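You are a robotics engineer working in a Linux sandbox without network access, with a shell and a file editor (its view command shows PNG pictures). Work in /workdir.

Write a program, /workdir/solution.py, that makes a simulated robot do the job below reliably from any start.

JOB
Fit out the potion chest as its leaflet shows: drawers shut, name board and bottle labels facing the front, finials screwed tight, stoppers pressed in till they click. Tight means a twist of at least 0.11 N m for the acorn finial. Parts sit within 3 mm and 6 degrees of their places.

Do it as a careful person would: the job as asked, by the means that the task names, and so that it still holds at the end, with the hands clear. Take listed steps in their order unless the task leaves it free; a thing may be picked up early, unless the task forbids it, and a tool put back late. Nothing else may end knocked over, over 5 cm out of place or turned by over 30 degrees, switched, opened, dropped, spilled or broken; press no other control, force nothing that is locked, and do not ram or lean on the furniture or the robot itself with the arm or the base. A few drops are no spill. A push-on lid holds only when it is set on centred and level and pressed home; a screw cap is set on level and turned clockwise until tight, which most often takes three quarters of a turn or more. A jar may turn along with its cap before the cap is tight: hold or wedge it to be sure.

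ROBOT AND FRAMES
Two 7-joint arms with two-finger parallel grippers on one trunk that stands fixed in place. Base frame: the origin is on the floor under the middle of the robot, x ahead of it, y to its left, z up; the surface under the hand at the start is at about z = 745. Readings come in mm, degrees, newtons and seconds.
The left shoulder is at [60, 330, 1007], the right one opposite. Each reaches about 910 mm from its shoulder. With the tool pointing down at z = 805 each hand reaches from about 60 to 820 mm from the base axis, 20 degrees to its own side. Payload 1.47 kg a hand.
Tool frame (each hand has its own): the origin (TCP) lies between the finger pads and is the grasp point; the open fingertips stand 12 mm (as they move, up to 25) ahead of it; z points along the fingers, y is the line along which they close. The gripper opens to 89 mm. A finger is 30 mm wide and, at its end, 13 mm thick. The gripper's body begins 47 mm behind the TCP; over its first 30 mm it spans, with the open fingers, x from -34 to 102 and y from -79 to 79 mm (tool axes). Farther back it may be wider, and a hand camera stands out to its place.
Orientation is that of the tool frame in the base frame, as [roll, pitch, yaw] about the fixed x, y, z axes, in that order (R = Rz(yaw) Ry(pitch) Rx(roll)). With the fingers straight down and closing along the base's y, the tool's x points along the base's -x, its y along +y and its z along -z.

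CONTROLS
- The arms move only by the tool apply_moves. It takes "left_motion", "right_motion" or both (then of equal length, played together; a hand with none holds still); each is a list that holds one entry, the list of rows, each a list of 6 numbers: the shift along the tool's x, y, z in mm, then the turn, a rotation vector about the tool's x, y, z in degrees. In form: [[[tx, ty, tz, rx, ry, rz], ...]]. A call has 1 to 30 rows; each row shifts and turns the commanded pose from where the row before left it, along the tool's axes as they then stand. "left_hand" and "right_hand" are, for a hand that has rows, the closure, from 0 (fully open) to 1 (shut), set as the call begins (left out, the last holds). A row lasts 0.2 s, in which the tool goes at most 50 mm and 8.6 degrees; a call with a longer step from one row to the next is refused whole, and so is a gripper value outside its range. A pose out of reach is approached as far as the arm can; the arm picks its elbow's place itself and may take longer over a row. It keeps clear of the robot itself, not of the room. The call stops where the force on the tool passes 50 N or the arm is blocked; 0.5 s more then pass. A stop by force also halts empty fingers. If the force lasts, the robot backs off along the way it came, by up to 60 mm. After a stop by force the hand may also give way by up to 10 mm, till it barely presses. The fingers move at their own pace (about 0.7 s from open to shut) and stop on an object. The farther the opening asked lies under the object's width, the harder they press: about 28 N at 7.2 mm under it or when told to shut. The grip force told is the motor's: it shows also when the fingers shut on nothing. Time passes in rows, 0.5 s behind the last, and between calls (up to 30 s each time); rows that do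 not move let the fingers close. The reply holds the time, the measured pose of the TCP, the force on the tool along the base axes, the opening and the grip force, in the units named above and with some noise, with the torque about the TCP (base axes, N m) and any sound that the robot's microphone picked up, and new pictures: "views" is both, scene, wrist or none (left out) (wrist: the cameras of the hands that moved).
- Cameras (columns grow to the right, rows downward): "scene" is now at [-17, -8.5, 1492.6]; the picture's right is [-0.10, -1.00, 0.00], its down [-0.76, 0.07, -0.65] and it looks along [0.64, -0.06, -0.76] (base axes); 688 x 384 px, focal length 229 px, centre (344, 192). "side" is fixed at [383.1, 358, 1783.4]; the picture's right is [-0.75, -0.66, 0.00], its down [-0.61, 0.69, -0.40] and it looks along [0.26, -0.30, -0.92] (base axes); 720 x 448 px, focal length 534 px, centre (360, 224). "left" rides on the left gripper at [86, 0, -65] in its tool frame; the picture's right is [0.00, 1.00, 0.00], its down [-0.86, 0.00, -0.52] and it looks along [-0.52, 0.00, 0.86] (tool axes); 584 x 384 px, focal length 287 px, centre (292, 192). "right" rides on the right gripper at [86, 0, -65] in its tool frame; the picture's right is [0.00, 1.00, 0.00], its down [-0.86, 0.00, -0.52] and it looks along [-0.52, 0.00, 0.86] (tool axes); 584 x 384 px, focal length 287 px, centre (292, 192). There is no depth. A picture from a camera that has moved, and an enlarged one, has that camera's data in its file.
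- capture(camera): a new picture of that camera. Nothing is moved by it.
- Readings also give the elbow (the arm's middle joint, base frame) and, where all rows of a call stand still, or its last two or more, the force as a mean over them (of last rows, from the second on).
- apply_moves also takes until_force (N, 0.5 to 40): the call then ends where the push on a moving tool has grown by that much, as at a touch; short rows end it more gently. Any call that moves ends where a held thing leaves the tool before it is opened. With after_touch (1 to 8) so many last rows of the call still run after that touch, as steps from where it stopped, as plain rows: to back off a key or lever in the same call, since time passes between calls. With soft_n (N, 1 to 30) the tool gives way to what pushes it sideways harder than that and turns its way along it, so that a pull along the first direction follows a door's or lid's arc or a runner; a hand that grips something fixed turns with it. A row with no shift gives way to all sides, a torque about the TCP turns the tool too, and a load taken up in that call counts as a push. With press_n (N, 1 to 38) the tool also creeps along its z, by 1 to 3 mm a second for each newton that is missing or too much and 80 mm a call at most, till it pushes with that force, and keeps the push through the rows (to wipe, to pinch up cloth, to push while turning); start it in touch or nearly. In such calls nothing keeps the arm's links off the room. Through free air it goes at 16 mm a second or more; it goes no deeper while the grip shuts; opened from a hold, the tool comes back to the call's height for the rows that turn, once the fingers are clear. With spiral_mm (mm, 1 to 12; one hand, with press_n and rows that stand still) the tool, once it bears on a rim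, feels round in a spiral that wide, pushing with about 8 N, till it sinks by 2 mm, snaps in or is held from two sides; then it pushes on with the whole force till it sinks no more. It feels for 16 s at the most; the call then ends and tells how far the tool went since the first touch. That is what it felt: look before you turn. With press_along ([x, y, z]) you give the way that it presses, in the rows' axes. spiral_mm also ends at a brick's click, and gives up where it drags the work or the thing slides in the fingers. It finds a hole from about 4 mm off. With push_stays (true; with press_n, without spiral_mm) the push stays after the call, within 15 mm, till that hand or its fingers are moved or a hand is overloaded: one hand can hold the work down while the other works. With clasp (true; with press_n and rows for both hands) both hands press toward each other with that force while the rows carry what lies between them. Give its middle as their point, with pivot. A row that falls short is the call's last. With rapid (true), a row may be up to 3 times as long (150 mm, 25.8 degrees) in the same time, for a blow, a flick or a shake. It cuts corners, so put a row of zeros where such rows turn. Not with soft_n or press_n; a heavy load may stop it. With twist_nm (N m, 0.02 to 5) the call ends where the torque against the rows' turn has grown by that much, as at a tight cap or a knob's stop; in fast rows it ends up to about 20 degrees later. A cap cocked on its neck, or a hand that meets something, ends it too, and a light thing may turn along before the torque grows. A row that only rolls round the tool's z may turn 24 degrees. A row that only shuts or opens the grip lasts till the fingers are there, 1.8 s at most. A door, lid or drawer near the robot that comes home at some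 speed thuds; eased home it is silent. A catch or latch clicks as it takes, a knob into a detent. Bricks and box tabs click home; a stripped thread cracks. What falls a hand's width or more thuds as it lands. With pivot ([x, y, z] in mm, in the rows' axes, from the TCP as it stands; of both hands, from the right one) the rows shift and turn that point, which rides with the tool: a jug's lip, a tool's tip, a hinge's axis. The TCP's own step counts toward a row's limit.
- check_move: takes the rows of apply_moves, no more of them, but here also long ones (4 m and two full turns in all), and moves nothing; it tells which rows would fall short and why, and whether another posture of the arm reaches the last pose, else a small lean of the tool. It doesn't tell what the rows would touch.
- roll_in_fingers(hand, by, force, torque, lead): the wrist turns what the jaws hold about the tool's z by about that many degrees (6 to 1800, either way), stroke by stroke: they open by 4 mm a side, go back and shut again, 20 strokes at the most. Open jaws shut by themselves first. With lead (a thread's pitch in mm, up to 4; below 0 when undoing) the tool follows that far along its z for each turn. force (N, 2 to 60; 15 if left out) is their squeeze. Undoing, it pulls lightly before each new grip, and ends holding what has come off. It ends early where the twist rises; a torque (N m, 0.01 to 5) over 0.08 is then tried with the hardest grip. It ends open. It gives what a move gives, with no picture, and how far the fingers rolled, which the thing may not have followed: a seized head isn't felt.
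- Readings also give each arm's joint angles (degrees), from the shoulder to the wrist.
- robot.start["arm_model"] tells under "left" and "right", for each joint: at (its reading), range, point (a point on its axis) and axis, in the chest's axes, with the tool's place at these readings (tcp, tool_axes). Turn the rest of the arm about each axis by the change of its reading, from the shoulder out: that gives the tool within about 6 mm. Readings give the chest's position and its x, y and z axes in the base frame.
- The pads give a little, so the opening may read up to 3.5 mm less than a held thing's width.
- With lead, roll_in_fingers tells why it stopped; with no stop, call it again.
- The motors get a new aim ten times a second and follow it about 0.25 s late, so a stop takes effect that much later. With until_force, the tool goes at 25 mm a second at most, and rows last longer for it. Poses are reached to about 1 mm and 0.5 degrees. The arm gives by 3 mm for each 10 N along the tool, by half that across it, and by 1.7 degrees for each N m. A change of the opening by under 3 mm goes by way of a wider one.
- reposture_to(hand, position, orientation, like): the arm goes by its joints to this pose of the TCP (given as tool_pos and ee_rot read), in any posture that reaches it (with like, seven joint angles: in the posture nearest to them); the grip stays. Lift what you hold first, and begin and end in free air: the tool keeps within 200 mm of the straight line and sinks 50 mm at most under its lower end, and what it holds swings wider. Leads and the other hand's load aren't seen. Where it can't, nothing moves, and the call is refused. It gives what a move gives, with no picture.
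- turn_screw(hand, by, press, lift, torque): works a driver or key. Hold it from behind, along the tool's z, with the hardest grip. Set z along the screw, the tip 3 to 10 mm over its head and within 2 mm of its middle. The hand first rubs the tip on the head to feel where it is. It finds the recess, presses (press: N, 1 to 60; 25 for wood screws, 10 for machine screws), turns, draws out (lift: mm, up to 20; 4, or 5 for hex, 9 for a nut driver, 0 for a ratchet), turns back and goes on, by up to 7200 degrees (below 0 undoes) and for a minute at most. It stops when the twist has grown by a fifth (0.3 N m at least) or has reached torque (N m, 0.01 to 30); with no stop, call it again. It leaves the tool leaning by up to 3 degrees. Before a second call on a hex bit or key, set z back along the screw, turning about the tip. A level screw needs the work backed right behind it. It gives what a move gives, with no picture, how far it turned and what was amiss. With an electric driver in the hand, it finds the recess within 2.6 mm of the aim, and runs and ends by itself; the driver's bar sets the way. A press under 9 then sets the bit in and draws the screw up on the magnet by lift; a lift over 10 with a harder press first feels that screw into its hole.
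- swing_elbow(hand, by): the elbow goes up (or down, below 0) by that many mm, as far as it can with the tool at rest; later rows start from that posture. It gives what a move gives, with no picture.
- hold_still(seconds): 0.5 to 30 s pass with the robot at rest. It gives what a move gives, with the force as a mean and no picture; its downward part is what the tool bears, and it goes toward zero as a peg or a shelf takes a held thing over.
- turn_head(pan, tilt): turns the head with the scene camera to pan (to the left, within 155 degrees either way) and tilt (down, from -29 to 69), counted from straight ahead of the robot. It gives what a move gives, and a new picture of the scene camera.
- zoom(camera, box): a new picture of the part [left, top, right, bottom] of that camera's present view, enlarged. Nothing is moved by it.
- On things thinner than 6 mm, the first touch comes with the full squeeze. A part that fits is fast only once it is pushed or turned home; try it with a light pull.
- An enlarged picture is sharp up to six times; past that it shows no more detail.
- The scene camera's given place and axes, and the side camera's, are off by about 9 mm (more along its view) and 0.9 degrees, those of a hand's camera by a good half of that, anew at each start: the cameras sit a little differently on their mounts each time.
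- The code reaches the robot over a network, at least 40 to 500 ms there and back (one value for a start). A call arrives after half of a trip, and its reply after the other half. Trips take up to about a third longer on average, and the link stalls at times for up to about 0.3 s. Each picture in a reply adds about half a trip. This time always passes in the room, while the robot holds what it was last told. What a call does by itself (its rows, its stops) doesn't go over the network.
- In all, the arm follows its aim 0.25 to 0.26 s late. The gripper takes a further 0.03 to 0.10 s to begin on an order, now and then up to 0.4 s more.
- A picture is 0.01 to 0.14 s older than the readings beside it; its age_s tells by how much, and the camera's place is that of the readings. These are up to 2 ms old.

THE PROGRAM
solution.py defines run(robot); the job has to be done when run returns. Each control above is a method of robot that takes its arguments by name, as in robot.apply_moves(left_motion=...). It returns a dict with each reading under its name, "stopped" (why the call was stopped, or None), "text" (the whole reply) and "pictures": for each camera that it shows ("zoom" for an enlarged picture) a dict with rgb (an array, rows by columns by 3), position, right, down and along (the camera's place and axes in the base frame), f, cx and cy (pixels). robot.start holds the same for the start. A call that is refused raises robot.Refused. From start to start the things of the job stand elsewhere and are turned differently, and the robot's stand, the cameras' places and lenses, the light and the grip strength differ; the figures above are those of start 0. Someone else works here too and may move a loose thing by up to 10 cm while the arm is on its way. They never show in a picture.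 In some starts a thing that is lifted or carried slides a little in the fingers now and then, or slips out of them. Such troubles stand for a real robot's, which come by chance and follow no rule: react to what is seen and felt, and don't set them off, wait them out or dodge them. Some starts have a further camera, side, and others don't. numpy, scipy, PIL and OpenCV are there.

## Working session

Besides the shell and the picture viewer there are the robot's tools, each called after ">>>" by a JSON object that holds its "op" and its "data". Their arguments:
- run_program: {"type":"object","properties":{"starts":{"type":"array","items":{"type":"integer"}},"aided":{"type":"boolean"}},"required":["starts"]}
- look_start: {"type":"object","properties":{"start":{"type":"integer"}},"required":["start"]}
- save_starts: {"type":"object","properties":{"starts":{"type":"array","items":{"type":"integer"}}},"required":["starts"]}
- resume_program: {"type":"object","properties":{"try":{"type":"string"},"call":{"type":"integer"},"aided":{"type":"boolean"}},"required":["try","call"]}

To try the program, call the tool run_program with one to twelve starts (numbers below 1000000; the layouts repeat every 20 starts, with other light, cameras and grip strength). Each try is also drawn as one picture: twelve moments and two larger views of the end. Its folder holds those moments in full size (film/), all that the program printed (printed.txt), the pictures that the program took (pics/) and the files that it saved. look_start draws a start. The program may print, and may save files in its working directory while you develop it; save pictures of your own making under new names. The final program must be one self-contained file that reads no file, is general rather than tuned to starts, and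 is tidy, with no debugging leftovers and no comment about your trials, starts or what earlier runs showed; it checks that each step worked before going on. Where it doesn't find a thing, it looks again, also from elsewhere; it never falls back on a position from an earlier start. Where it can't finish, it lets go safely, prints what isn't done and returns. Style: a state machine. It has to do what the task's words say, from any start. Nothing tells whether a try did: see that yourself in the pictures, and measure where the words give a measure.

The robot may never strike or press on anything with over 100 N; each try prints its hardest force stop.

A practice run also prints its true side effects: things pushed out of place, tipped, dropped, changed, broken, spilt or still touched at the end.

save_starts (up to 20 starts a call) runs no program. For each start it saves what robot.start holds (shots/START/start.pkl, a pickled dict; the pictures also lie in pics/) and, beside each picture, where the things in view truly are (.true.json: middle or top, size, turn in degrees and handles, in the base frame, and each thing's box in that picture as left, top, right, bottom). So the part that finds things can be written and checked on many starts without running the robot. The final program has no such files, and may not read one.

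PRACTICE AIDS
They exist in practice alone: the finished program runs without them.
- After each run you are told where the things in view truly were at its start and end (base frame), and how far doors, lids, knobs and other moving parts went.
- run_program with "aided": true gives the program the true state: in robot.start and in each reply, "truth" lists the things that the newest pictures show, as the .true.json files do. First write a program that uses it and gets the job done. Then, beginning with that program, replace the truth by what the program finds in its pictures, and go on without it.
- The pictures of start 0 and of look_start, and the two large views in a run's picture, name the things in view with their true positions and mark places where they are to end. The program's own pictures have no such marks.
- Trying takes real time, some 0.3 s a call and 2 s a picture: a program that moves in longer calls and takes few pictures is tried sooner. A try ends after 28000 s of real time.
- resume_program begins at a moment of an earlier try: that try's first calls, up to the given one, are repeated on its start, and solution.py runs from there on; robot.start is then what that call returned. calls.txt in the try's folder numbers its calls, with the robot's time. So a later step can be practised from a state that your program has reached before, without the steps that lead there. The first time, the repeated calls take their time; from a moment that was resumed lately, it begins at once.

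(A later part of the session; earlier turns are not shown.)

```bash
cd /workdir && cat src/i_plans.py
```

```text
# --------------------------------------------------------------------- plans

HOVER = 78.0
DRAG_COST = 2.0
SPARE_OPENING = 8.0


@dataclass
class Plan:
    """Which hand takes a thing and by which grasp, and where it brings it."""
    hand: Hand
    grasp: Grasp
    start: np.ndarray
    seat: np.ndarray = None         # in the chest's axes
    spot: np.ndarray = None         # instead of the seat, a pose on the board


def effort(scene, hand, stops, opening, points):
    """What it costs a hand to go straight from each tool pose to the next; infinite where it cannot."""
    wrists = []
    for tool in stops:
        joints = hand.posture(tool)
        if joints is None:
            return np.inf
        wrists.append(joints[6])
    passed = [tool for first, last in zip(stops, stops[1:]) for tool in between(first, last, 15, 5)]
    room = min(clearance(scene, tool, opening, points) for tool in stops[:1] + passed)
    if room < 1 or np.ptp(wrists) > 60:
        return np.inf
    return max(12 - room, 0) / 8 + (np.abs(wrists).max() / 200) ** 4 + max(hand.stretch(stops[0]) - 560, 0) / 150


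def taking(scene, hand, grasp, where, points):
    """The effort of taking a thing from a pose, or of setting it down there."""
    tool = where @ grasp.tool
    return effort(scene, hand, [raised(tool, HOVER), tool], grasp.width + SPARE_OPENING, points)


def seating(scene, hand, grasp, part, seat, points):
    """The effort of bringing a part to its seat."""
    stops = [stop @ grasp.tool for stop in part.stops(scene.chest.where @ seat)]
    return effort(scene, hand, stops, grasp.width + SPARE_OPENING, points)


def easiest(poses, cost):
    """The lowest cost among the poses, and its pose."""
    return min(((cost(where), where) for where in poses), key=lambda entry: entry[0])


def ways_to_take(scene, hands, part, points):
    """Each way to take a thing, the easiest first: its cost, the hand, the grasp and the thing's pose."""
    ways = [(rank / 20 + taking(scene, hand, grasp, start, points), hand, grasp, start)
            for hand, (rank, grasp), start in product(hands, enumerate(part.grasps), part.spins(part.where))]
    return sorted((way for way in ways if way[0] < np.inf), key=lambda way: way[0])


def free_spots(scene, near, room, *but):
    """Points on the board with this much room all round, the nearest first."""
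    points = scene.obstacles(*but)[::3, :2]
    grid = apply(scene.board.where, [(u, v, 0) for u, v in product(range(-260, 261, 20), range(-120, 121, 20))])
    return [spot for spot in sorted(grid, key=lambda spot: length(spot[:2] - near[:2]))
            if np.linalg.norm(points - spot[:2], axis=1).min() > room]


def plan_part(scene, hands, part):
    """The easiest way to bring a part to its seat, or else to a spot from which it can be brought there."""
    points = scene.obstacles(part)
    holder = next((hand for hand in hands if hand.load is part), None)
    if holder:
        starters = [(0.0, holder, Grasp(inverse(holder.hold), holder.held_width), part.where)]
    else:
        starters = ways_to_take(scene, hands, part, points)

    @lru_cache(maxsize=None)
    def seat_by(hand, grasp):
        return easiest(part.spins(part.seat), lambda seat: seating(scene, hand, grasp, part, seat, points))

    direct = [(first + second, Plan(hand, grasp, where, seat=seat)) for first, hand, grasp, where in starters
              for second, seat in [seat_by(hand, grasp)] if second < np.inf]
    if direct:
        return min(direct, key=lambda entry: entry[0])[1]

    finishers = [(hand, grasp) for grasp in part.grasps for hand in hands if seat_by(hand, grasp)[0] < np.inf][:4]
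    for point in free_spots(scene, scene.chest.middle, length(part.shape.high[:2]) + 30, part):
        spots = [upright(point, yaw) for yaw in range(0, 360, 30)]
        for spot, (_, hand, grasp, where) in product(spots, starters[:12]):
            if hand.at_ease(raised(spot @ grasp.tool, HOVER)) and any(
                    other.at_ease(raised(spin @ next_grasp.tool, HOVER))
                    and taking(scene, other, next_grasp, spin, points) < 2
                    for other, next_grasp in finishers for spin in part.spins(spot)
            ) and taking(scene, hand, grasp, spot, points) < 2:
                return Plan(hand, grasp, where, spot=spot)
    return None


def plan_push(scene, hands, part):
    """The easiest way to push a drawer home by its knob, with the shut fingers."""
    seat, points = scene.chest.where @ part.seat, scene.obstacles(part)
    knob = (0, -DRAWER_HALF[1] - KNOB_LENGTH - 15, KNOB_HEIGHT)
    start = part.out(seat, part.short + 12)
    ways = [(rank + effort(scene, hand, [stop @ push.tool for stop in (raised(start, HOVER), start, seat)], 0, points),
             Plan(hand, push, start, seat=part.seat))
            for rank, hand in enumerate(hands) for push in pinches(knob, 0, 7, [-90]) + pinches(knob, 0, 7, [90], [-15])]
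    cost, plan = min(ways, key=lambda way: way[0])
    if cost == np.inf:
        raise Trouble(f"there is no room to shut the {part.name}")
    return plan


def handovers(part, hands, where, ways):
    """The cost of a part changing hands with the chest at a pose; infinite where its seat is out of reach."""
    seats = [where @ seat for seat in part.spins(part.seat)[::3]]

    def brings(hand, grasp):
        return any(all(hand.at_ease(stop @ grasp.tool) for stop in part.stops(seat)) for seat in seats)

    if any(brings(hand, grasp) for hand, grasp in {(hand, grasp) for _, hand, grasp, _ in ways}):
        return 0.0
    if any(brings(hand, grasp) for grasp, hand in product(part.grasps, hands)):
        return 4.0 if part.kind in (Kind.NAME_BOARD, Kind.STOPPER) else 1.0
    return np.inf


def chest_cost(hands, where, takers):
    """The cost of fitting out the chest at a pose; once the drawers are in, it may be dragged again."""
    costs = {part: handovers(part, hands, where, ways) for part, ways in takers.items()}
    drawers = [cost for part, cost in costs.items() if part.kind is Kind.DRAWER]
    others = sum(cost for part, cost in costs.items() if part.kind is not Kind.DRAWER)
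    return sum(drawers) + min(others, DRAG_COST) if drawers else others


def chest_has_room(scene, where, points):
    """Whether the chest at a pose stands free, with room before it to bring in the drawers."""
    drawers = [part for part in scene.parts if part.kind is Kind.DRAWER and not part.done]
    return gap(where, bounds(scene.chest.shape), points) > 8 and all(
        gap(part.out(where @ part.seat, part.entry + 6), bounds(part.shape), points) > 3 for part in drawers)


def leaves_room(scene, where, takers):
    """Whether the chest, fitted out at a pose, lets the hands get at the parts that lie about."""
    points = apply(where, np.vstack([scene.chest.shape.cloud] + [apply(part.seat, part.shape.corners) for part in scene.parts]))
    return all(any(taking(scene, hand, grasp, start, points) < cost + 0.8 for cost, hand, grasp, start in ways)
               for ways in takers.values() if ways)


def drag_path(scene, goal):
    return [scene.chest.where] + between(scene.chest.where, goal, 6, 3)


def plan_drag(scene, hands, goal, points):
    """The hand and grasp that drag the chest farthest towards a pose, or None where its way is not clear."""
    path, outline = drag_path(scene, goal)[::-1][::3][::-1], bounds(scene.chest.shape)
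    least = min(8, gap(scene.chest.where, outline, points) - 1)
    if any(gap(where, outline, points) < least for where in path):
        return None
    fitted = np.vstack([points] + [apply(part.where, part.shape.cloud) for part in scene.fittings()])
    options = []
    for cost, hand, grasp, _ in ways_to_take(scene, hands, scene.chest, fitted):
        reached, wrist = 0, None
        for where in path:
            joints = hand.posture(where @ grasp.tool)
            if joints is None or abs(joints[6] - (wrist or joints[6])) > 40 or taking(scene, hand, grasp, where, points) > 3:
                break
            reached, wrist = reached + 1, joints[6]
        if reached > 0.3 * len(path):
            options.append((cost - reached, Plan(hand, grasp, scene.chest.where, spot=path[reached - 1])))
    return min(options, key=lambda entry: entry[0])[1] if options else None


def plan_chest(scene, hands, must=False):
    """A plan to drag the chest to where it is easier to fit out, or None where it had better stay."""
    chest, riders = scene.chest, scene.fittings()
    points = scene.obstacles(chest, *riders)
    loose = [part for part in scene.parts if part.seen and part not in riders]
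    takers = {part: ways_to_take(scene, hands, part, scene.obstacles(chest, *riders, *loose[:index + 1]))
              for index, part in enumerate(loose)}
    fit_to_stay = not must and chest_has_room(scene, chest.where, points) and leaves_room(scene, chest.where, takers)
    staying = chest_cost(hands, chest.where, takers) if fit_to_stay else np.inf
    if staying <= DRAG_COST:
        return None
    options = []
    for u, v, yaw in product(range(-100, 221, 20), range(-50, 111, 20), (0, 15, -15, 30, -30)):
        where = scene.board.where @ upright((u, v, 0), yaw)
        if chest_has_room(scene, where, points):
            shift, turn = difference(chest.where, where)
            toil = DRAG_COST + length(shift) / 300 + length(turn) / 200 + abs(yaw) / 100
            options.append((toil + chest_cost(hands, where, takers), where))
    plans = (plan_drag(scene, hands, where, points) for cost, where in sorted(options, key=lambda entry: entry[0])
             if cost < staying and leaves_room(scene, where, takers))
    return next((plan for plan in plans if plan), None)


def plan_rest(scene, hand):
    """A plan to stand what a hand holds on the nearest free spot."""
    part, grasp = hand.load, Grasp(inverse(hand.hold), hand.held_width)
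    points = scene.obstacles(part)
    for point in free_spots(scene, part.middle, length(part.shape.high[:2]) + 20, part):
        cost, spot = easiest([upright(point, yaw) for yaw in range(0, 360, 30)],
                             lambda spot: taking(scene, hand, grasp, spot, points))
        if cost < 2:
            return Plan(hand, grasp, part.where, spot=spot)
    raise Trouble(f"there is no room to set the {part.name} down")
```

```bash
cd /workdir && cat src/j_job.py src/z_run.py
```

```text
# ----------------------------------------------------------------------- job

# For the first pictures: the tool's places, for the left hand, in the base frame.
OVERVIEWS = ((320, 180, 1140), (430, 230, 1140), (240, 160, 1180))
# For a camera's calibration: the last joint's angle, the lean and the distance of each picture.
TOUR = ((-150, 25, 230), (-150, -10, 320), (-75, 0, 210), (0, 0, 260), (75, 20, 230), (150, 0, 210))
# For a search: points in the project board's axes.
SEARCH_POINTS = ((0, 0), (-170, 0), (170, 0), (-170, 110), (170, 110), (-200, -100), (200, -100))
# Where a part that meets a rim is tried next, across its way.
PROBES = [np.zeros(2), *oval(1.3, 1.3, 6), *oval(2.6, 2.6, 8)]

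IN_HAND = (2, 0.7, 0.03, 0.1, 0.3, 0.3)
IN_SEAT = (2, 2, 2, 1, 1, 5)
AS_SEEN = (20, 20, 1, 0.3, 0.3, 20)
TOUCH = 3.0
FINIAL_TORQUE, FINIAL_PITCH = 0.17, 1.25
MOST_TRIES, MOST_TROUBLES = 8, 40


class State(Enum):
    SURVEY = auto()
    CALIBRATE = auto()
    SEARCH = auto()
    CHOOSE = auto()
    APPROACH = auto()
    GRASP = auto()
    DRAG = auto()
    LIFT = auto()
    SET_DOWN = auto()
    ALIGN = auto()
    INSERT = auto()
    SHUT = auto()
    SCREW = auto()
    PRESS = auto()
    CHECK = auto()
    INSPECT = auto()
    RECOVER = auto()
    GIVE_UP = auto()
    FINISH = auto()
    END = auto()


class Job:
    """The state machine: each state is the method of its name, which gives the next state."""

    def __init__(self, robot):
        self.robot, self.scene = robot, Scene()
        self.hands = [Hand(robot, side) for side in ("left", "right")]
        self.hand, self.part, self.plan = self.hands[0], None, None
        self.surveyed, self.calibrated, self.troubles = False, [], 0

    def run(self, state=State.SURVEY):
        while state is not State.END:
            try:
                state = getattr(self, state.name.lower())()
            except (Trouble, self.robot.Refused) as trouble:
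                print(f"{state.name.lower()}: {trouble}")
                self.troubles += 1
                state = {State.GIVE_UP: State.FINISH, State.FINISH: State.END}.get(
                    state, State.RECOVER if self.troubles < MOST_TROUBLES else State.GIVE_UP)

    # Helpers

    def other(self, hand):
        return self.hands[hand is self.hands[0]]

    def park(self, hand):
        if length(hand.tool[:3, 3] - parking(hand)[:3, 3]) > 20:
            self.hand = hand
            travel(self.scene, hand, parking(hand))

    def use(self, hand):
        """Makes a hand the working one, with the other out of its way."""
        self.park(self.other(hand))
        self.hand = hand

    def look_at(self, point, heading, distance):
        """A view of a point by the working hand, as nearly along a heading as its wrist allows, or None."""
        hand = self.hand
        wrists = sorted(range(-160, 161, 20),
                        key=lambda wrist: abs(wrap(hand.bearing(point) - hand.sign * wrist + 180 - heading)))
        for wrist, lean in product(wrists, (15, 0)):
            tool = vantage(self.scene, hand, point, wrist, lean, distance)
            if tool is not None:
                travel(self.scene, hand, tool)
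                return hand.look()
        return None

    def front_view(self, point, distance):
        """A view of a point of the chest from its front, which also corrects the chest's pose."""
        self.hand.open(FULL_OPENING)
        view = self.look_at(point, yaw_of(self.scene.chest.where) + 90, distance)
        if view is None:
            raise Trouble("the chest cannot be brought into view")
        self.sight_chest(view)
        return view

    def touch_board(self):
        """The project board's height, felt with the fingertips at a bare spot."""
        scene, hand = self.scene, self.hand
        hand.shut()
        for spot in free_spots(scene, hand.shoulder + (400, 200 * hand.sign, 0), 60):
            tool = pointing_down(spot + (fingertip_reach(0) + 20) * UP, hand.bearing(spot) + 90 * hand.sign)
            if effort(scene, hand, [raised(tool, HOVER), tool], 0, scene.obstacles()) < 0.5:
                travel(scene, hand, raised(tool, HOVER))
                if not scene.bare(spot, 35, hand.look()):
                    continue
                felt = hand.move(tool, step=5, until_force=TOUCH) and not hand.shift(-45 * UP, step=2, until_force=TOUCH)
                hand.shift(-0.7 * felt * UP)
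                level = hand.tool[2, 3] - fingertip_reach(0)
                hand.move(raised(tool, HOVER))
                if felt:
                    hand.open(FULL_OPENING)
                    return level
        raise Trouble("the project board was not felt")

    def sight_chest(self, view, reach=6.0):
        """Corrects the chest's pose from a view."""
        scene, chest = self.scene, self.scene.chest
        score, where = scene.fit(chest, scene.resting(chest, chest.where), [view], reach, AS_SEEN, turns=False)
        if score < PRESENT:
            chest.seen = False
            raise Trouble("the chest is not where it was")
        scene.place(chest, where)

    def sight_load(self, view):
        """Corrects, from a view, how the working hand holds its part."""
        hand, part = self.hand, self.part
        slack = np.add(IN_HAND, (0, 0, 0, 0, 0, 5 * (part.kind is Kind.BOTTLE)))
        score, where = self.scene.fit(part, part.where, [view], 4, slack, hand.tool, turns=False)
        if score < PRESENT:
            raise Trouble(f"the {part.name} does not sit in the fingers as it did")
        part.where, hand.hold = where, inverse(hand.tool) @ where

    def sight_others(self, view):
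        """Notes which of the things on the board have left their places."""
        scene = self.scene
        for other in scene.things(self.part, *scene.fittings()):
            agreement, share = scene.in_sight(other, view)
            if share > 0.7 and agreement < 0:
                scene.update(other, [view])

    def seat(self):
        """The pose that the part in hand is to take."""
        seat, host = self.scene.chest.where @ self.plan.seat, self.part.host
        if host:
            seat[:2, 3] = apply(host.where, BOTTLE_HEIGHT * UP)[:2]
        return seat

    def tool_for(self, where):
        """The tool's pose that puts the part in hand at a pose."""
        return where @ inverse(self.hand.hold)

    def outside(self):
        """How far out from its seat, along its way, the part is."""
        return (inverse(self.seat()) @ self.part.where)[:3, 3] @ self.part.way

    def let_go(self, rise):
        hand = self.hand
        hand.open(hand.opening + SPARE_OPENING + 2)
        hand.shift(rise * UP)

    def sight_fitting(self, part, view, turns=False):
        """Corrects the pose of a part that the chest bears; gives whether the view shows it there."""
        score, where = self.scene.fit(part, part.where, [view], 4, IN_SEAT, self.scene.chest.where, turns)
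        if score > PRESENT:
            self.scene.place(part, where)
        return score > PRESENT

    # States

    def survey(self):
        """Finds the project board and the things on it, roughly, and feels its height."""
        scene = self.scene
        for x, y, z in OVERVIEWS:
            views = []
            for hand in self.hands:
                tool = pointing_down((x, -y * hand.sign, z), 180)
                hand.reposture(tool, hand.posture(tool))
                views.append(hand.look())
            if scene.find_board(views):
                for view, part in product(views[::-1], [scene.chest] + scene.parts):
                    if not part.seen:
                        scene.update(part, [view])
            if scene.chest.seen and len(scene.missing()) < 6:
                break
        else:
            print("the chest and its parts were not found")
            return State.GIVE_UP
        levels = []
        for hand in self.hands:
            self.use(hand)
            levels.append(self.touch_board())
        scene.set_level(np.mean(levels))
        self.surveyed = True
        return State.CALIBRATE

    def calibrate(self):
        """Learns how the next hand's camera sits on its mount."""
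        scene = self.scene
        self.use(next(hand for hand in self.hands[::-1] if hand not in self.calibrated))
        point = apply(scene.board.where, (70 * self.hand.sign - 60, 0, 25))
        tools = [vantage(scene, self.hand, point, *stand) for stand in TOUR]
        views = []
        for tool in tools:
            if tool is not None:
                travel(scene, self.hand, tool)
                views.append(self.hand.look())
        scene.calibrate(self.hand.eye, views)
        self.calibrated.append(self.hand)
        return State.CHOOSE

    def search(self):
        """Looks for the things whose places are not known, from one side after the other."""
        scene = self.scene
        last = [part.middle for part in scene.missing() if part.where is not None][:1]
        points = last + [apply(scene.board.where, (u, v, 25)) for u, v in SEARCH_POINTS]
        for heading, point in product((0, 180, 90, -90), points):
            if not self.hand.load:
                self.use(min(self.hands, key=lambda hand: length(hand.shoulder - point) - 100 * (hand is self.hand)))
                self.hand.open(FULL_OPENING)
            view = self.look_at(point, heading, 300)
            for part in scene.missing() if view else []:
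                scene.update(part, [view])
            if not scene.missing():
                return State.CHOOSE
        print("not found:", ", ".join(part.name for part in scene.missing()))
        return State.GIVE_UP

    def choose(self):
        """Picks the leaflet's next part, or the chest where that has to be moved first, and plans for it."""
        scene = self.scene
        waiting = [part for part in scene.parts if not part.done]
        if len(self.calibrated) < 2:
            return State.CALIBRATE if self.surveyed else State.SURVEY
        if scene.missing():
            return State.SEARCH
        if not waiting:
            return State.INSPECT
        step = [part for part in waiting if part.kind is waiting[0].kind]
        if self.hand.load:
            self.part.tries += 1
            again = self.part.tries % 3 > 0 and plan_part(scene, [self.hand], self.part)
            self.plan = again or plan_rest(scene, self.hand)
            return State.SET_DOWN if self.plan.seat is None else State.ALIGN
        ajar = [part for part in step if part.kind is Kind.DRAWER and part.in_chest is not None]
        if ajar:
            self.part, self.plan = ajar[0], plan_push(scene, self.hands, ajar[0])
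        else:
            drag = plan_chest(scene, self.hands) if step[0].kind in (Kind.DRAWER, Kind.NAME_BOARD) else None
            plans = chain([(scene.chest, drag)], ((part, plan_part(scene, self.hands, part)) for part in step))
            self.part, self.plan = next((entry for entry in plans if entry[1]), None) or (
                scene.chest, plan_chest(scene, self.hands, must=True))
        self.part.tries += 1
        if not self.plan or self.part.tries > MOST_TRIES:
            print(f"there is no way to fit the {step[0].name}")
            return State.GIVE_UP
        return State.SHUT if ajar else State.APPROACH

    def approach(self):
        """Brings the open hand over the thing, and makes sure that it is still there."""
        scene, part, grasp = self.scene, self.part, self.plan.grasp
        self.use(self.plan.hand)
        hand, expected = self.hand, self.plan.start
        scene.place(part, expected)
        room = clearance(scene, expected @ grasp.tool, grasp.width + SPARE_OPENING, scene.obstacles(part))
        hand.open(grasp.width + np.clip(2 * room, SPARE_OPENING, 24))
        travel(scene, hand, raised(expected @ grasp.tool, HOVER))
        view = hand.look()
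        if part.in_chest is not None:
            self.sight_chest(view)
            return State.GRASP
        if not scene.update(part, [view], turns=part.kind is Kind.BOTTLE):
            raise Trouble(f"the {part.name} is not where it was")
        self.sight_others(view)
        if part.round:
            part.where = upright(part.where[:3, 3], yaw_of(expected))
        if part.kind is Kind.BOTTLE and apply(inverse(part.where), view.camera[:3, 3])[1] > -25:
            # The label is out of sight: look for it a third of a turn farther on.
            spins = [spun(part.where, angle) for angle in range(0, 360, part.period)]
            part.where = min(spins, key=lambda spin: abs(wrap(yaw_of(spin) - yaw_of(expected) - 120)))
        shift, turn = difference(expected, part.where)
        in_reach = taking(scene, hand, grasp, part.where, scene.obstacles(part)) < np.inf
        return State.GRASP if in_reach and length(shift) < 12 and length(turn) < 12 and not scene.missing() else State.CHOOSE

    def grasp(self):
        """Lowers the fingers round the thing, centres them and shuts them."""
        scene, hand, part, grasp = self.scene, self.hand, self.part, self.plan.grasp
        hand.move(raised(part.where @ grasp.tool, HOVER))
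        if not hand.move(part.where @ grasp.tool, step=5, until_force=TOUCH):
            raise Trouble(f"the fingers met something on their way down to the {part.name}")
        score, where = scene.fit(part, part.where, [hand.look()], 4, turns=False)
        if score < PRESENT:
            part.seen = False
            raise Trouble(f"the {part.name} is not between the fingers")
        scene.place(part, where)
        hand.settle(where @ grasp.tool, 0.5)
        hand.shut()
        if abs(hand.opening - grasp.width) > 4:
            part.seen = False
            raise Trouble(f"the fingers did not shut on the {part.name} as they should")
        hand.take(part)
        if part.round and part.in_chest is not None and self.outside() < part.entry - 2.5:
            return State.SCREW if part.kind is Kind.FINIAL else State.PRESS
        part.in_chest = None
        return State.DRAG if part is scene.chest else State.LIFT

    def drag(self):
        """Slides the chest over the board."""
        scene, hand = self.scene, self.hand
        arrived = hand.follow([self.tool_for(where) for where in drag_path(scene, self.plan.spot)], until_force=15)
        scene.place(scene.chest, scene.resting(scene.chest, scene.chest.where))
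        self.let_go(HOVER)
        self.sight_chest(hand.look(), 12)
        if not arrived:
            raise Trouble("the chest caught on something")
        return State.CHOOSE

    def lift(self):
        """Lifts the part clear, and sees how it is held."""
        if not self.hand.shift(HOVER * UP, step=5, until_force=12):
            raise Trouble(f"the {self.part.name} is stuck")
        self.sight_load(self.hand.look())
        return State.SET_DOWN if self.plan.seat is None else State.ALIGN

    def set_down(self):
        """Stands the part on the board, to be taken again another way."""
        scene, hand, part, spot = self.scene, self.hand, self.part, self.plan.spot
        travel(scene, hand, self.tool_for(raised(spot, HOVER)))
        view = hand.look()
        self.sight_load(view)
        self.sight_others(view)
        if not hand.move(self.tool_for(raised(spot, 5)), step=5, until_force=TOUCH):
            raise Trouble(f"the {part.name} met something on its way down")
        hand.settle(self.tool_for(raised(spot, 3)), 0.8)
        hand.shift(-8 * UP, step=1, until_force=TOUCH)
        scene.place(part, scene.resting(part, part.where))
        self.let_go(HOVER)
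        return State.CHOOSE

    def align(self):
        """Carries the part to the chest and lines it up with its seat, measuring both in the same pictures."""
        scene, hand, part = self.scene, self.hand, self.part
        travel(scene, hand, self.tool_for(part.stops(self.seat())[0]))
        for stop in (0, 1):
            view = hand.look()
            self.sight_load(view)
            if stop == 0 or part.kind is not Kind.DRAWER:
                self.sight_chest(view, 3 if stop else 8)
            if part.host and not self.sight_fitting(part.host, view):
                raise Trouble(f"the {part.host.name} is not in its socket")
            if stop == 0:
                hand.move(self.tool_for(part.stops(self.seat())[0]))
                if not hand.move(self.tool_for(part.stops(self.seat())[1]), step=5, until_force=TOUCH):
                    raise Trouble(f"the {part.name} met something on its way to the chest")
        return State.INSERT

    def insert(self):
        """Pushes the part in along its way; where it meets a rim, tries again a little to the side."""
        scene, hand, part, seat = self.scene, self.hand, self.part, self.seat()
        across, hand.sounds = np.array([(1, 0, 0), np.cross(part.way, (1, 0, 0))]), ""
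        for probe in PROBES:
            line = seat @ pose(probe @ across)
            hand.settle(self.tool_for(part.out(line, part.entry + 2.5)))
            goal = part.out(line, part.short - (0 if part.kind is Kind.DRAWER else 3))
            hand.move(self.tool_for(goal), step=1.5, until_force=TOUCH + 1)
            if self.outside() < part.entry - 2.5:
                break
            hand.move(self.tool_for(part.out(line, part.entry + 2.5)))
        else:
            raise Trouble(f"the {part.name} does not go in")
        for _ in range(4):
            if self.outside() < part.short + 1.2:
                break
            hand.move(self.tool_for(part.out(part.where, part.short - 2 - self.outside())), step=1.5, until_force=TOUCH + 1)
        if self.outside() > part.short + 3.5:
            raise Trouble(f"the {part.name} sticks on its way in")
        part.in_chest = inverse(scene.chest.where) @ part.where
        if part.kind is Kind.FINIAL:
            return State.SCREW
        if part.kind is Kind.STOPPER:
            return State.PRESS
        self.let_go(HOVER)
        if part.kind is not Kind.DRAWER:
            return State.CHECK
        self.plan = plan_push(scene, [hand, self.other(hand)], part)
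        return State.SHUT

    def shut(self):
        """Pushes the drawer home by its knob, with the shut fingers."""
        self.use(self.plan.hand)
        scene, hand, part, push, seat = self.scene, self.hand, self.part, self.plan.grasp.tool, self.seat()
        hand.shut()
        travel(scene, hand, raised(self.plan.start, HOVER) @ push)
        if not hand.move(self.plan.start @ push, step=5, until_force=TOUCH):
            raise Trouble(f"the fingers met something before the {part.name}")
        hand.move(part.out(seat, 6) @ push, step=4, until_force=TOUCH + 1)
        hand.move(part.out(seat, -5) @ push, step=1, until_force=TOUCH + 1)
        left = apply(inverse(seat) @ hand.tool @ inverse(push), (0, 0, 0)) @ part.way
        scene.place(part, part.out(seat, left if left > 4 else 0))
        hand.move(part.out(part.where, 12) @ push, step=10)
        hand.shift(HOVER * UP)
        return State.CHECK

    def screw(self):
        """Rolls the finial down its stud till it is tight."""
        scene, hand, part = self.scene, self.hand, self.part
        for _ in range(6):
            hand.roll(720, force=15, torque=FINIAL_TORQUE, lead=FINIAL_PITCH)
            if hand.stopped:
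                break
        tight = "torque asked" in hand.stopped
        scene.place(part, scene.chest.where @ self.plan.seat)
        hand.shift(50 * UP)
        if not tight:
            raise Trouble(f"the {part.name} does not tighten")
        return State.CHECK

    def press(self):
        """Presses the stopper till it clicks, harder where it does not."""
        hand, part = self.hand, self.part
        for force in (8, 15, 25):
            hand.shift(-10 * UP, step=1, until_force=force)
            clicked = "snap" in hand.sounds or "click" in hand.sounds
            if clicked:
                break
        self.scene.place(part, self.seat())
        self.let_go(45)
        if not clicked and part.tries < 3:
            raise Trouble(f"the {part.name} did not click")
        return State.CHECK

    def check(self):
        """Looks from the chest's front whether the part sits in its place."""
        part = self.part
        if not self.sight_fitting(part, self.front_view(part.middle, 190), turns=True):
            part.seen, part.in_chest = False, None
            raise Trouble(f"the {part.name} is not in the chest")
        if not part.seated:
            raise Trouble(f"the {part.name} does not sit in its place")
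        part.done = True
        return State.CHOOSE

    def inspect(self):
        """Looks the whole chest over, one half after the other, for a part that has left its place since."""
        scene = self.scene
        for side in (-1, 1):
            view = self.front_view(apply(scene.chest.where, (50 * side, 0, 110)), 240)
            for part in [part for part in scene.parts if side * part.seat[0, 3] >= 0]:
                if not (self.sight_fitting(part, view) and part.seated):
                    self.part, part.done = part, False
                    part.tries += 1
                    return State.CHECK if part.tries <= MOST_TRIES else State.GIVE_UP
        return State.FINISH

    def recover(self):
        """Backs the hand away from what went wrong; it keeps a part that is free to come along."""
        scene, hand = self.scene, self.hand
        part = hand.load
        if part and part.way != (0, 0, 1) and gap(scene.chest.where, bounds(scene.chest.shape), apply(part.where, part.shape.corners)) < 5:
            hand.move(self.tool_for(part.out(part.where, part.entry + 8 - self.outside())), step=3, until_force=10)
        if part is scene.chest or part and part.in_chest is not None:
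            self.let_go(0)
        elif not part and hand.opening < 80:
            hand.open(hand.opening + 12)
        if clearance(scene, hand.tool, hand.opening, scene.obstacles(hand.load), hand.load, hand.hold) < 30:
            if not hand.move(lifted(hand, hand.tool, hand.tool[2, 3] + 60)[0], step=5, until_force=12):
                self.let_go(60)
        return State.CHOOSE

    def give_up(self):
        """Stands what the working hand still holds on the board."""
        if self.hand.load:
            self.plan = plan_rest(self.scene, self.hand)
            self.set_down()
        return State.FINISH

    def finish(self):
        """Tells what is not done and takes the hands clear."""
        waiting = [part.name for part in self.scene.parts if not part.done]
        print("not done: " + ", ".join(waiting) if waiting else "the chest is fitted out")
        if self.hand.load:
            self.hand.shift(-300 * UP, step=5, until_force=TOUCH)
            self.let_go(HOVER)
        self.park(self.hand)
        return State.END


def run(robot):
    Job(robot).run()
```

```bash
cd /workdir && cat tmp/dev.py tmp/devmain.py tmp/tr.sh tmp/resume.py tmp/replay.py tmp/v1.py tmp/v6.py
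```

```text
# ======== dev wrapper ========
import pickle, time, traceback, sys, copy
np.set_printoptions(precision=2, suppress=True, linewidth=200)
LOG = None
def note(*a):
    global LOG
    LOG = LOG or open('trace.txt', 'w')
    print(*a, file=LOG, flush=True)
class Rec:
    def __init__(s, robot):
        s._r = robot; s.Refused = robot.Refused; s.start = robot.start; s.log = []; s.n = 0; s.t = 0; s.truth = {}
    def __getattr__(s, name):
        f = getattr(s._r, name)
        def call(**kw):
            s.n += 1
            try: r = f(**kw)
            except s.Refused as e:
                s.log.append((name, kw, str(e))); note(s.n, '   REFUSED', name, e); raise
            s.log.append((name, kw, r)); s.t = r.get('time', s.t)
            k = kw.get('hand') or ('left' if 'left_motion' in kw else 'right')
            if name in ('capture', 'zoom'): note(s.n, 'capture', kw['camera'])
            elif kw.get('views'): note(s.n, 'capture', k, [(t['name'][:12], t['centre'], t['yaw'], t.get('tilt')) for t in r.get('truth', []) if length(np.array(t['centre']) - r[k + '_tool_pos']) < 65 and 'project' not in t['name']] or '', r['stopped'] or '')
            else:
                extra = [l.replace('the force on the tool changed by as much as was asked','TOUCH')[:70] for l in r['text'].split('\n') if not l.startswith(('left_', 'right_', 'chest ', 'head ', 'time:', 'left joints', 'right joints'))]
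                note(s.n, f'{s.t:.0f}s', name[:5], k[0], np.array(r[k + '_tool_pos']), 'F', np.array(r[k + '_wrist_force']), 'w', r[k + '_grip_width'], 'J7', r[k + '_joint angles'][6], kw.get('until_force', ''), extra or '')
            return r
        return call
def instrument():
    fit, run = Scene.fit, Job.run
    def fit2(self, part, where, views, reach, *a, **k):
        score, out = fit(self, part, where, views, reach, *a, **k)
        if len(views) == 1:
            d = inverse(where) @ out
            note('      fit', part.name, f'{score:.2f}', apply(d, part.shape.middle) - part.shape.middle, rotation_of(d), '@', apply(out, part.shape.middle), f'{yaw_of(out):.1f}')
        return score, out
    Scene.fit = fit2
    sl = Job.sight_load
    def sl2(self, view):
        sc, W = fit(self.scene, self.part, self.part.where, [view], 5, (5, 2, 5, 3, 8, 3), self.hand.tool, turns=False)
        d = inverse(self.hand.tool) @ W; s = self.part.shape
        note('      loose', f'{sc:.2f}', apply(d, s.middle) - apply(self.hand.hold, s.middle), rotation_of(d @ inverse(self.hand.hold)))
        sl(self, view)
    Job.sight_load = sl2
    sight = Scene.in_sight
    def sight2(self, part, view):
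        r = sight(self, part, view)
        if r[1] > 0.6 and r[0] < 0.2: note('      in_sight', part.name, f'{r[0]:.2f} {r[1]:.2f}')
        return r
    Scene.in_sight = sight2
    for st in State:
        if st is State.END: continue
        def wrap_(f, st=st):
            def g(self):
                STATES.append((self.robot.n, st.name, snapshot(self)))
                note(f'== {st.name} call {self.robot.n} {self.part.name if self.part else ""} {self.hand.side} cpu {time.process_time():.0f}')
                try: return f(self)
                except Trouble as e: note('   TROUBLE', e); raise
            return g
        setattr(Job, st.name.lower(), wrap_(getattr(Job, st.name.lower())))
STATES = []
def snapshot(job):
    allp = [job.scene.chest] + job.scene.parts
    ix = lambda p: None if p is None else allp.index(p)
    pl = job.plan
    return copy.deepcopy(dict(board=job.scene.board.where,
        parts=[{k: v for k, v in vars(p).items() if k not in ('shape', 'grasps', 'host', 'kind', 'name', 'seat', 'way', 'entry', 'short', 'period')} for p in allp],
        hands=[dict(eye=vars(h.eye), load=ix(h.load), hold=h.hold, held_width=h.held_width, aim=h.aim) for h in job.hands],
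        hand=job.hands.index(job.hand), part=ix(job.part), surveyed=job.surveyed, cal=[job.hands.index(h) for h in job.calibrated],
        plan=pl and dict(vars(pl), hand=job.hands.index(pl.hand), grasp=vars(pl.grasp))))
def restore(job, S):
    allp = [job.scene.chest] + job.scene.parts
    job.scene.board.where = S['board']
    for p, d in zip(allp, S['parts']): vars(p).update(d)
    for h, d in zip(job.hands, S['hands']):
        vars(h.eye).update(d['eye']); h.load = None if d['load'] is None else allp[d['load']]; h.hold, h.held_width, h.aim = d['hold'], d['held_width'], d['aim']
    job.surveyed = S.get('surveyed', True); job.hand = job.hands[S['hand']]; job.part = None if S['part'] is None else allp[S['part']]; job.calibrated = [job.hands[i] for i in S['cal']]
    pl = S['plan']; job.plan = pl and Plan(**dict(pl, hand=job.hands[pl['hand']], grasp=Grasp(**pl['grasp'])))
def run(robot):
    rec = Rec(robot); t0 = time.time(); instrument()
    try: dev_main(rec)
    except BaseException: traceback.print_exc(file=sys.stdout)
    pickle.dump((rec.start, rec.log), open('log.pkl', 'wb')); pickle.dump(STATES, open('states.pkl', 'wb'))
    print(f'real {time.time() - t0:.0f} cpu {time.process_time():.0f} sim {rec.t:.0f} calls {rec.n}')
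def dev_main(robot):
    Job(robot).run()
#!/bin/bash
# tr.sh RUN from to : trace between call numbers
awk -v a=$2 -v b=${3:-99999} '/^[0-9]/{n=$1} /^==/{n=$4} n>=a && n<=b' /workdir/runs/$1*/trace.txt | sed 's/  */ /g; s/stopped in row \([0-9]*\) ([a-z]* hand): /r\1 /; s/; the commanded.*//' | cut -c1-170
"resume.py RUN CALL [STATE]: builds a dev solution.py that goes on from the last state change at or before CALL"
import sys,glob,pickle,base64,zlib,os,numpy as np
d=glob.glob(f'/workdir/runs/{sys.argv[1]}*/')[0];start,log=pickle.load(open(d+'log.pkl','rb'));states=pickle.load(open(d+'states.pkl','rb'))
n,st,S=[x for x in states if x[0]<=int(sys.argv[2]) and (len(sys.argv)<4 or x[1]==sys.argv[3])][-1]
start=dict(start,pictures={k:dict(p,rgb=p['rgb'][::16,::16].copy()) for k,p in start['pictures'].items()});start.pop('truth',None)
last=[{k:v for k,v in r.items() if k not in('pictures','truth')} for _,_,r in log[:n] if not isinstance(r,str) and 'left_tool_pos' in r][-1]
def plain(x):
    if isinstance(x,np.ndarray): return {'__a':x.tolist(),'t':str(x.dtype)}
    if isinstance(x,np.generic): return x.item()
    if isinstance(x,dict): return {k:plain(v) for k,v in x.items()}
    if isinstance(x,(list,tuple)): return [plain(v) for v in x]
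    return x
blob=base64.b64encode(zlib.compress(pickle.dumps(plain((start,last,S))))).decode()
open('/workdir/tmp/resmain.py','w').write(f'''def dev_main(robot):
    import base64, zlib
    def back(x):
        if isinstance(x, dict): return np.array(x['__a'], x['t']) if '__a' in x else {{k: back(v) for k, v in x.items()}}
        return [back(v) for v in x] if isinstance(x, list) else x
    start, last, S = back(pickle.loads(zlib.decompress(base64.b64decode("{blob}"))))
    robot.start = start; robot.n = {n}; robot.log = [('past', {{}}, last)] * {n}
    job = Job(robot)
    for h in job.hands: h.read(last)
    restore(job, S); job.run(State.{st})
''')
os.system('/workdir/build.sh dev tmp/resmain.py');print('resume',os.path.basename(d[:-1]),'call',n,st)
"replay(run, index or (state,nth)) -> job restored at that state with a robot that replays the log"
from lib import *
exec(compile(open('/workdir/tmp/dev.py').read(),'dev.py','exec'),globals())
LOG=sys.stdout
class Replay:
    Refused=Refused
    def __init__(s,run):
        s.start,s.log=pickle.load(open(glob.glob(f'/workdir/runs/{run}*/log.pkl')[0],'rb'));s.n=0
        s.states=pickle.load(open(glob.glob(f'/workdir/runs/{run}*/states.pkl')[0],'rb'))
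    def __getattr__(s,name):
        def call(**kw):
            if s.n>=len(s.log) or s.log[s.n][0]!=name: raise SystemExit(f'diverged at {s.n+1}: {name} {str(kw)[:200]}')
            s.n+=1;r=s.log[s.n-1][2]
            if isinstance(r,str): raise Refused(r)
            return r
        return call
def job_at(run,call,name=None):
    R=Replay(run);job=Job(R);n,st,S=[x for x in R.states if x[0]<=call and name in(None,x[1])][-1];R.n=n
    last=[r for _,_,r in R.log[:n] if not isinstance(r,str) and 'left_tool_pos' in r]
    for h in job.hands: h.read(last[-1] if last else R.start)
    restore(job,S);return job,State[st]
def side_of(entry):
    n,kw,r=entry
    if isinstance(r,str): return None
    return kw['camera'] if n=='capture' else ('left' if 'left_motion' in kw else 'right') if kw.get('views') else None
def view_at(job,call):
    R=job.robot;r=R.log[call-1][2];h=[h for h in job.hands if h.side==side_of(R.log[call-1])][0]
    h.read([r for _,_,r in R.log[:call] if not isinstance(r,str) and 'left_tool_pos' in r][-1]);v=h.view(r);v.truth=r.get('truth');return v
from replay import *
run=sys.argv[1];ims=[];k=2 if len(sys.argv)==3 else 1
for call in map(int,sys.argv[2:]):
    R=Replay(run);later=([x for x in R.states if x[0]>=call] or R.states[-1:])[0]
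    job=Job(R);restore(job,later[2]);held=[(h,h.load) for h in job.hands]
    for h in job.hands: h.load=None
    v=view_at(job,call)
    for h,p in held:
        if p: p.where=h.tool@h.hold
    ims+=[overlay(v,job.scene.things(),k=k)]+([classes(v)] if k==1 else [])
show(ims,1 if k==2 else 2)
"crop around the working part: v6.py RUN calls..."
from replay import *
run=sys.argv[1];R=Replay(run);ims=[];cl=[]
for call in map(int,sys.argv[2:]):
    later=([x for x in R.states if x[0]>=call] or R.states[-1:])[0]
    job=Job(R);restore(job,later[2]);held=[(h,h.load) for h in job.hands]
    for h in job.hands: h.load=None
    v=view_at(job,call);p=job.part
    for h,q in held:
        if q and later[1]!='LIFT': q.where=h.tool@h.hold
    k=int(np.clip(150/(p.shape.radius*v.scale(p.middle)),1,6));c=v.project(p.middle)*k
    im=overlay(v,[p],job.scene.things(p),k=k)
    x,y=np.clip(c.astype(int),190,np.array(im.shape[1::-1])-190)
    ims.append(im[y-190:y+190,x-190:x+190]);cl.append(cv2.resize(classes(v),None,fx=k,fy=k,interpolation=0)[y-190:y+190,x-190:x+190])
show(ims+cl,len(ims))
```

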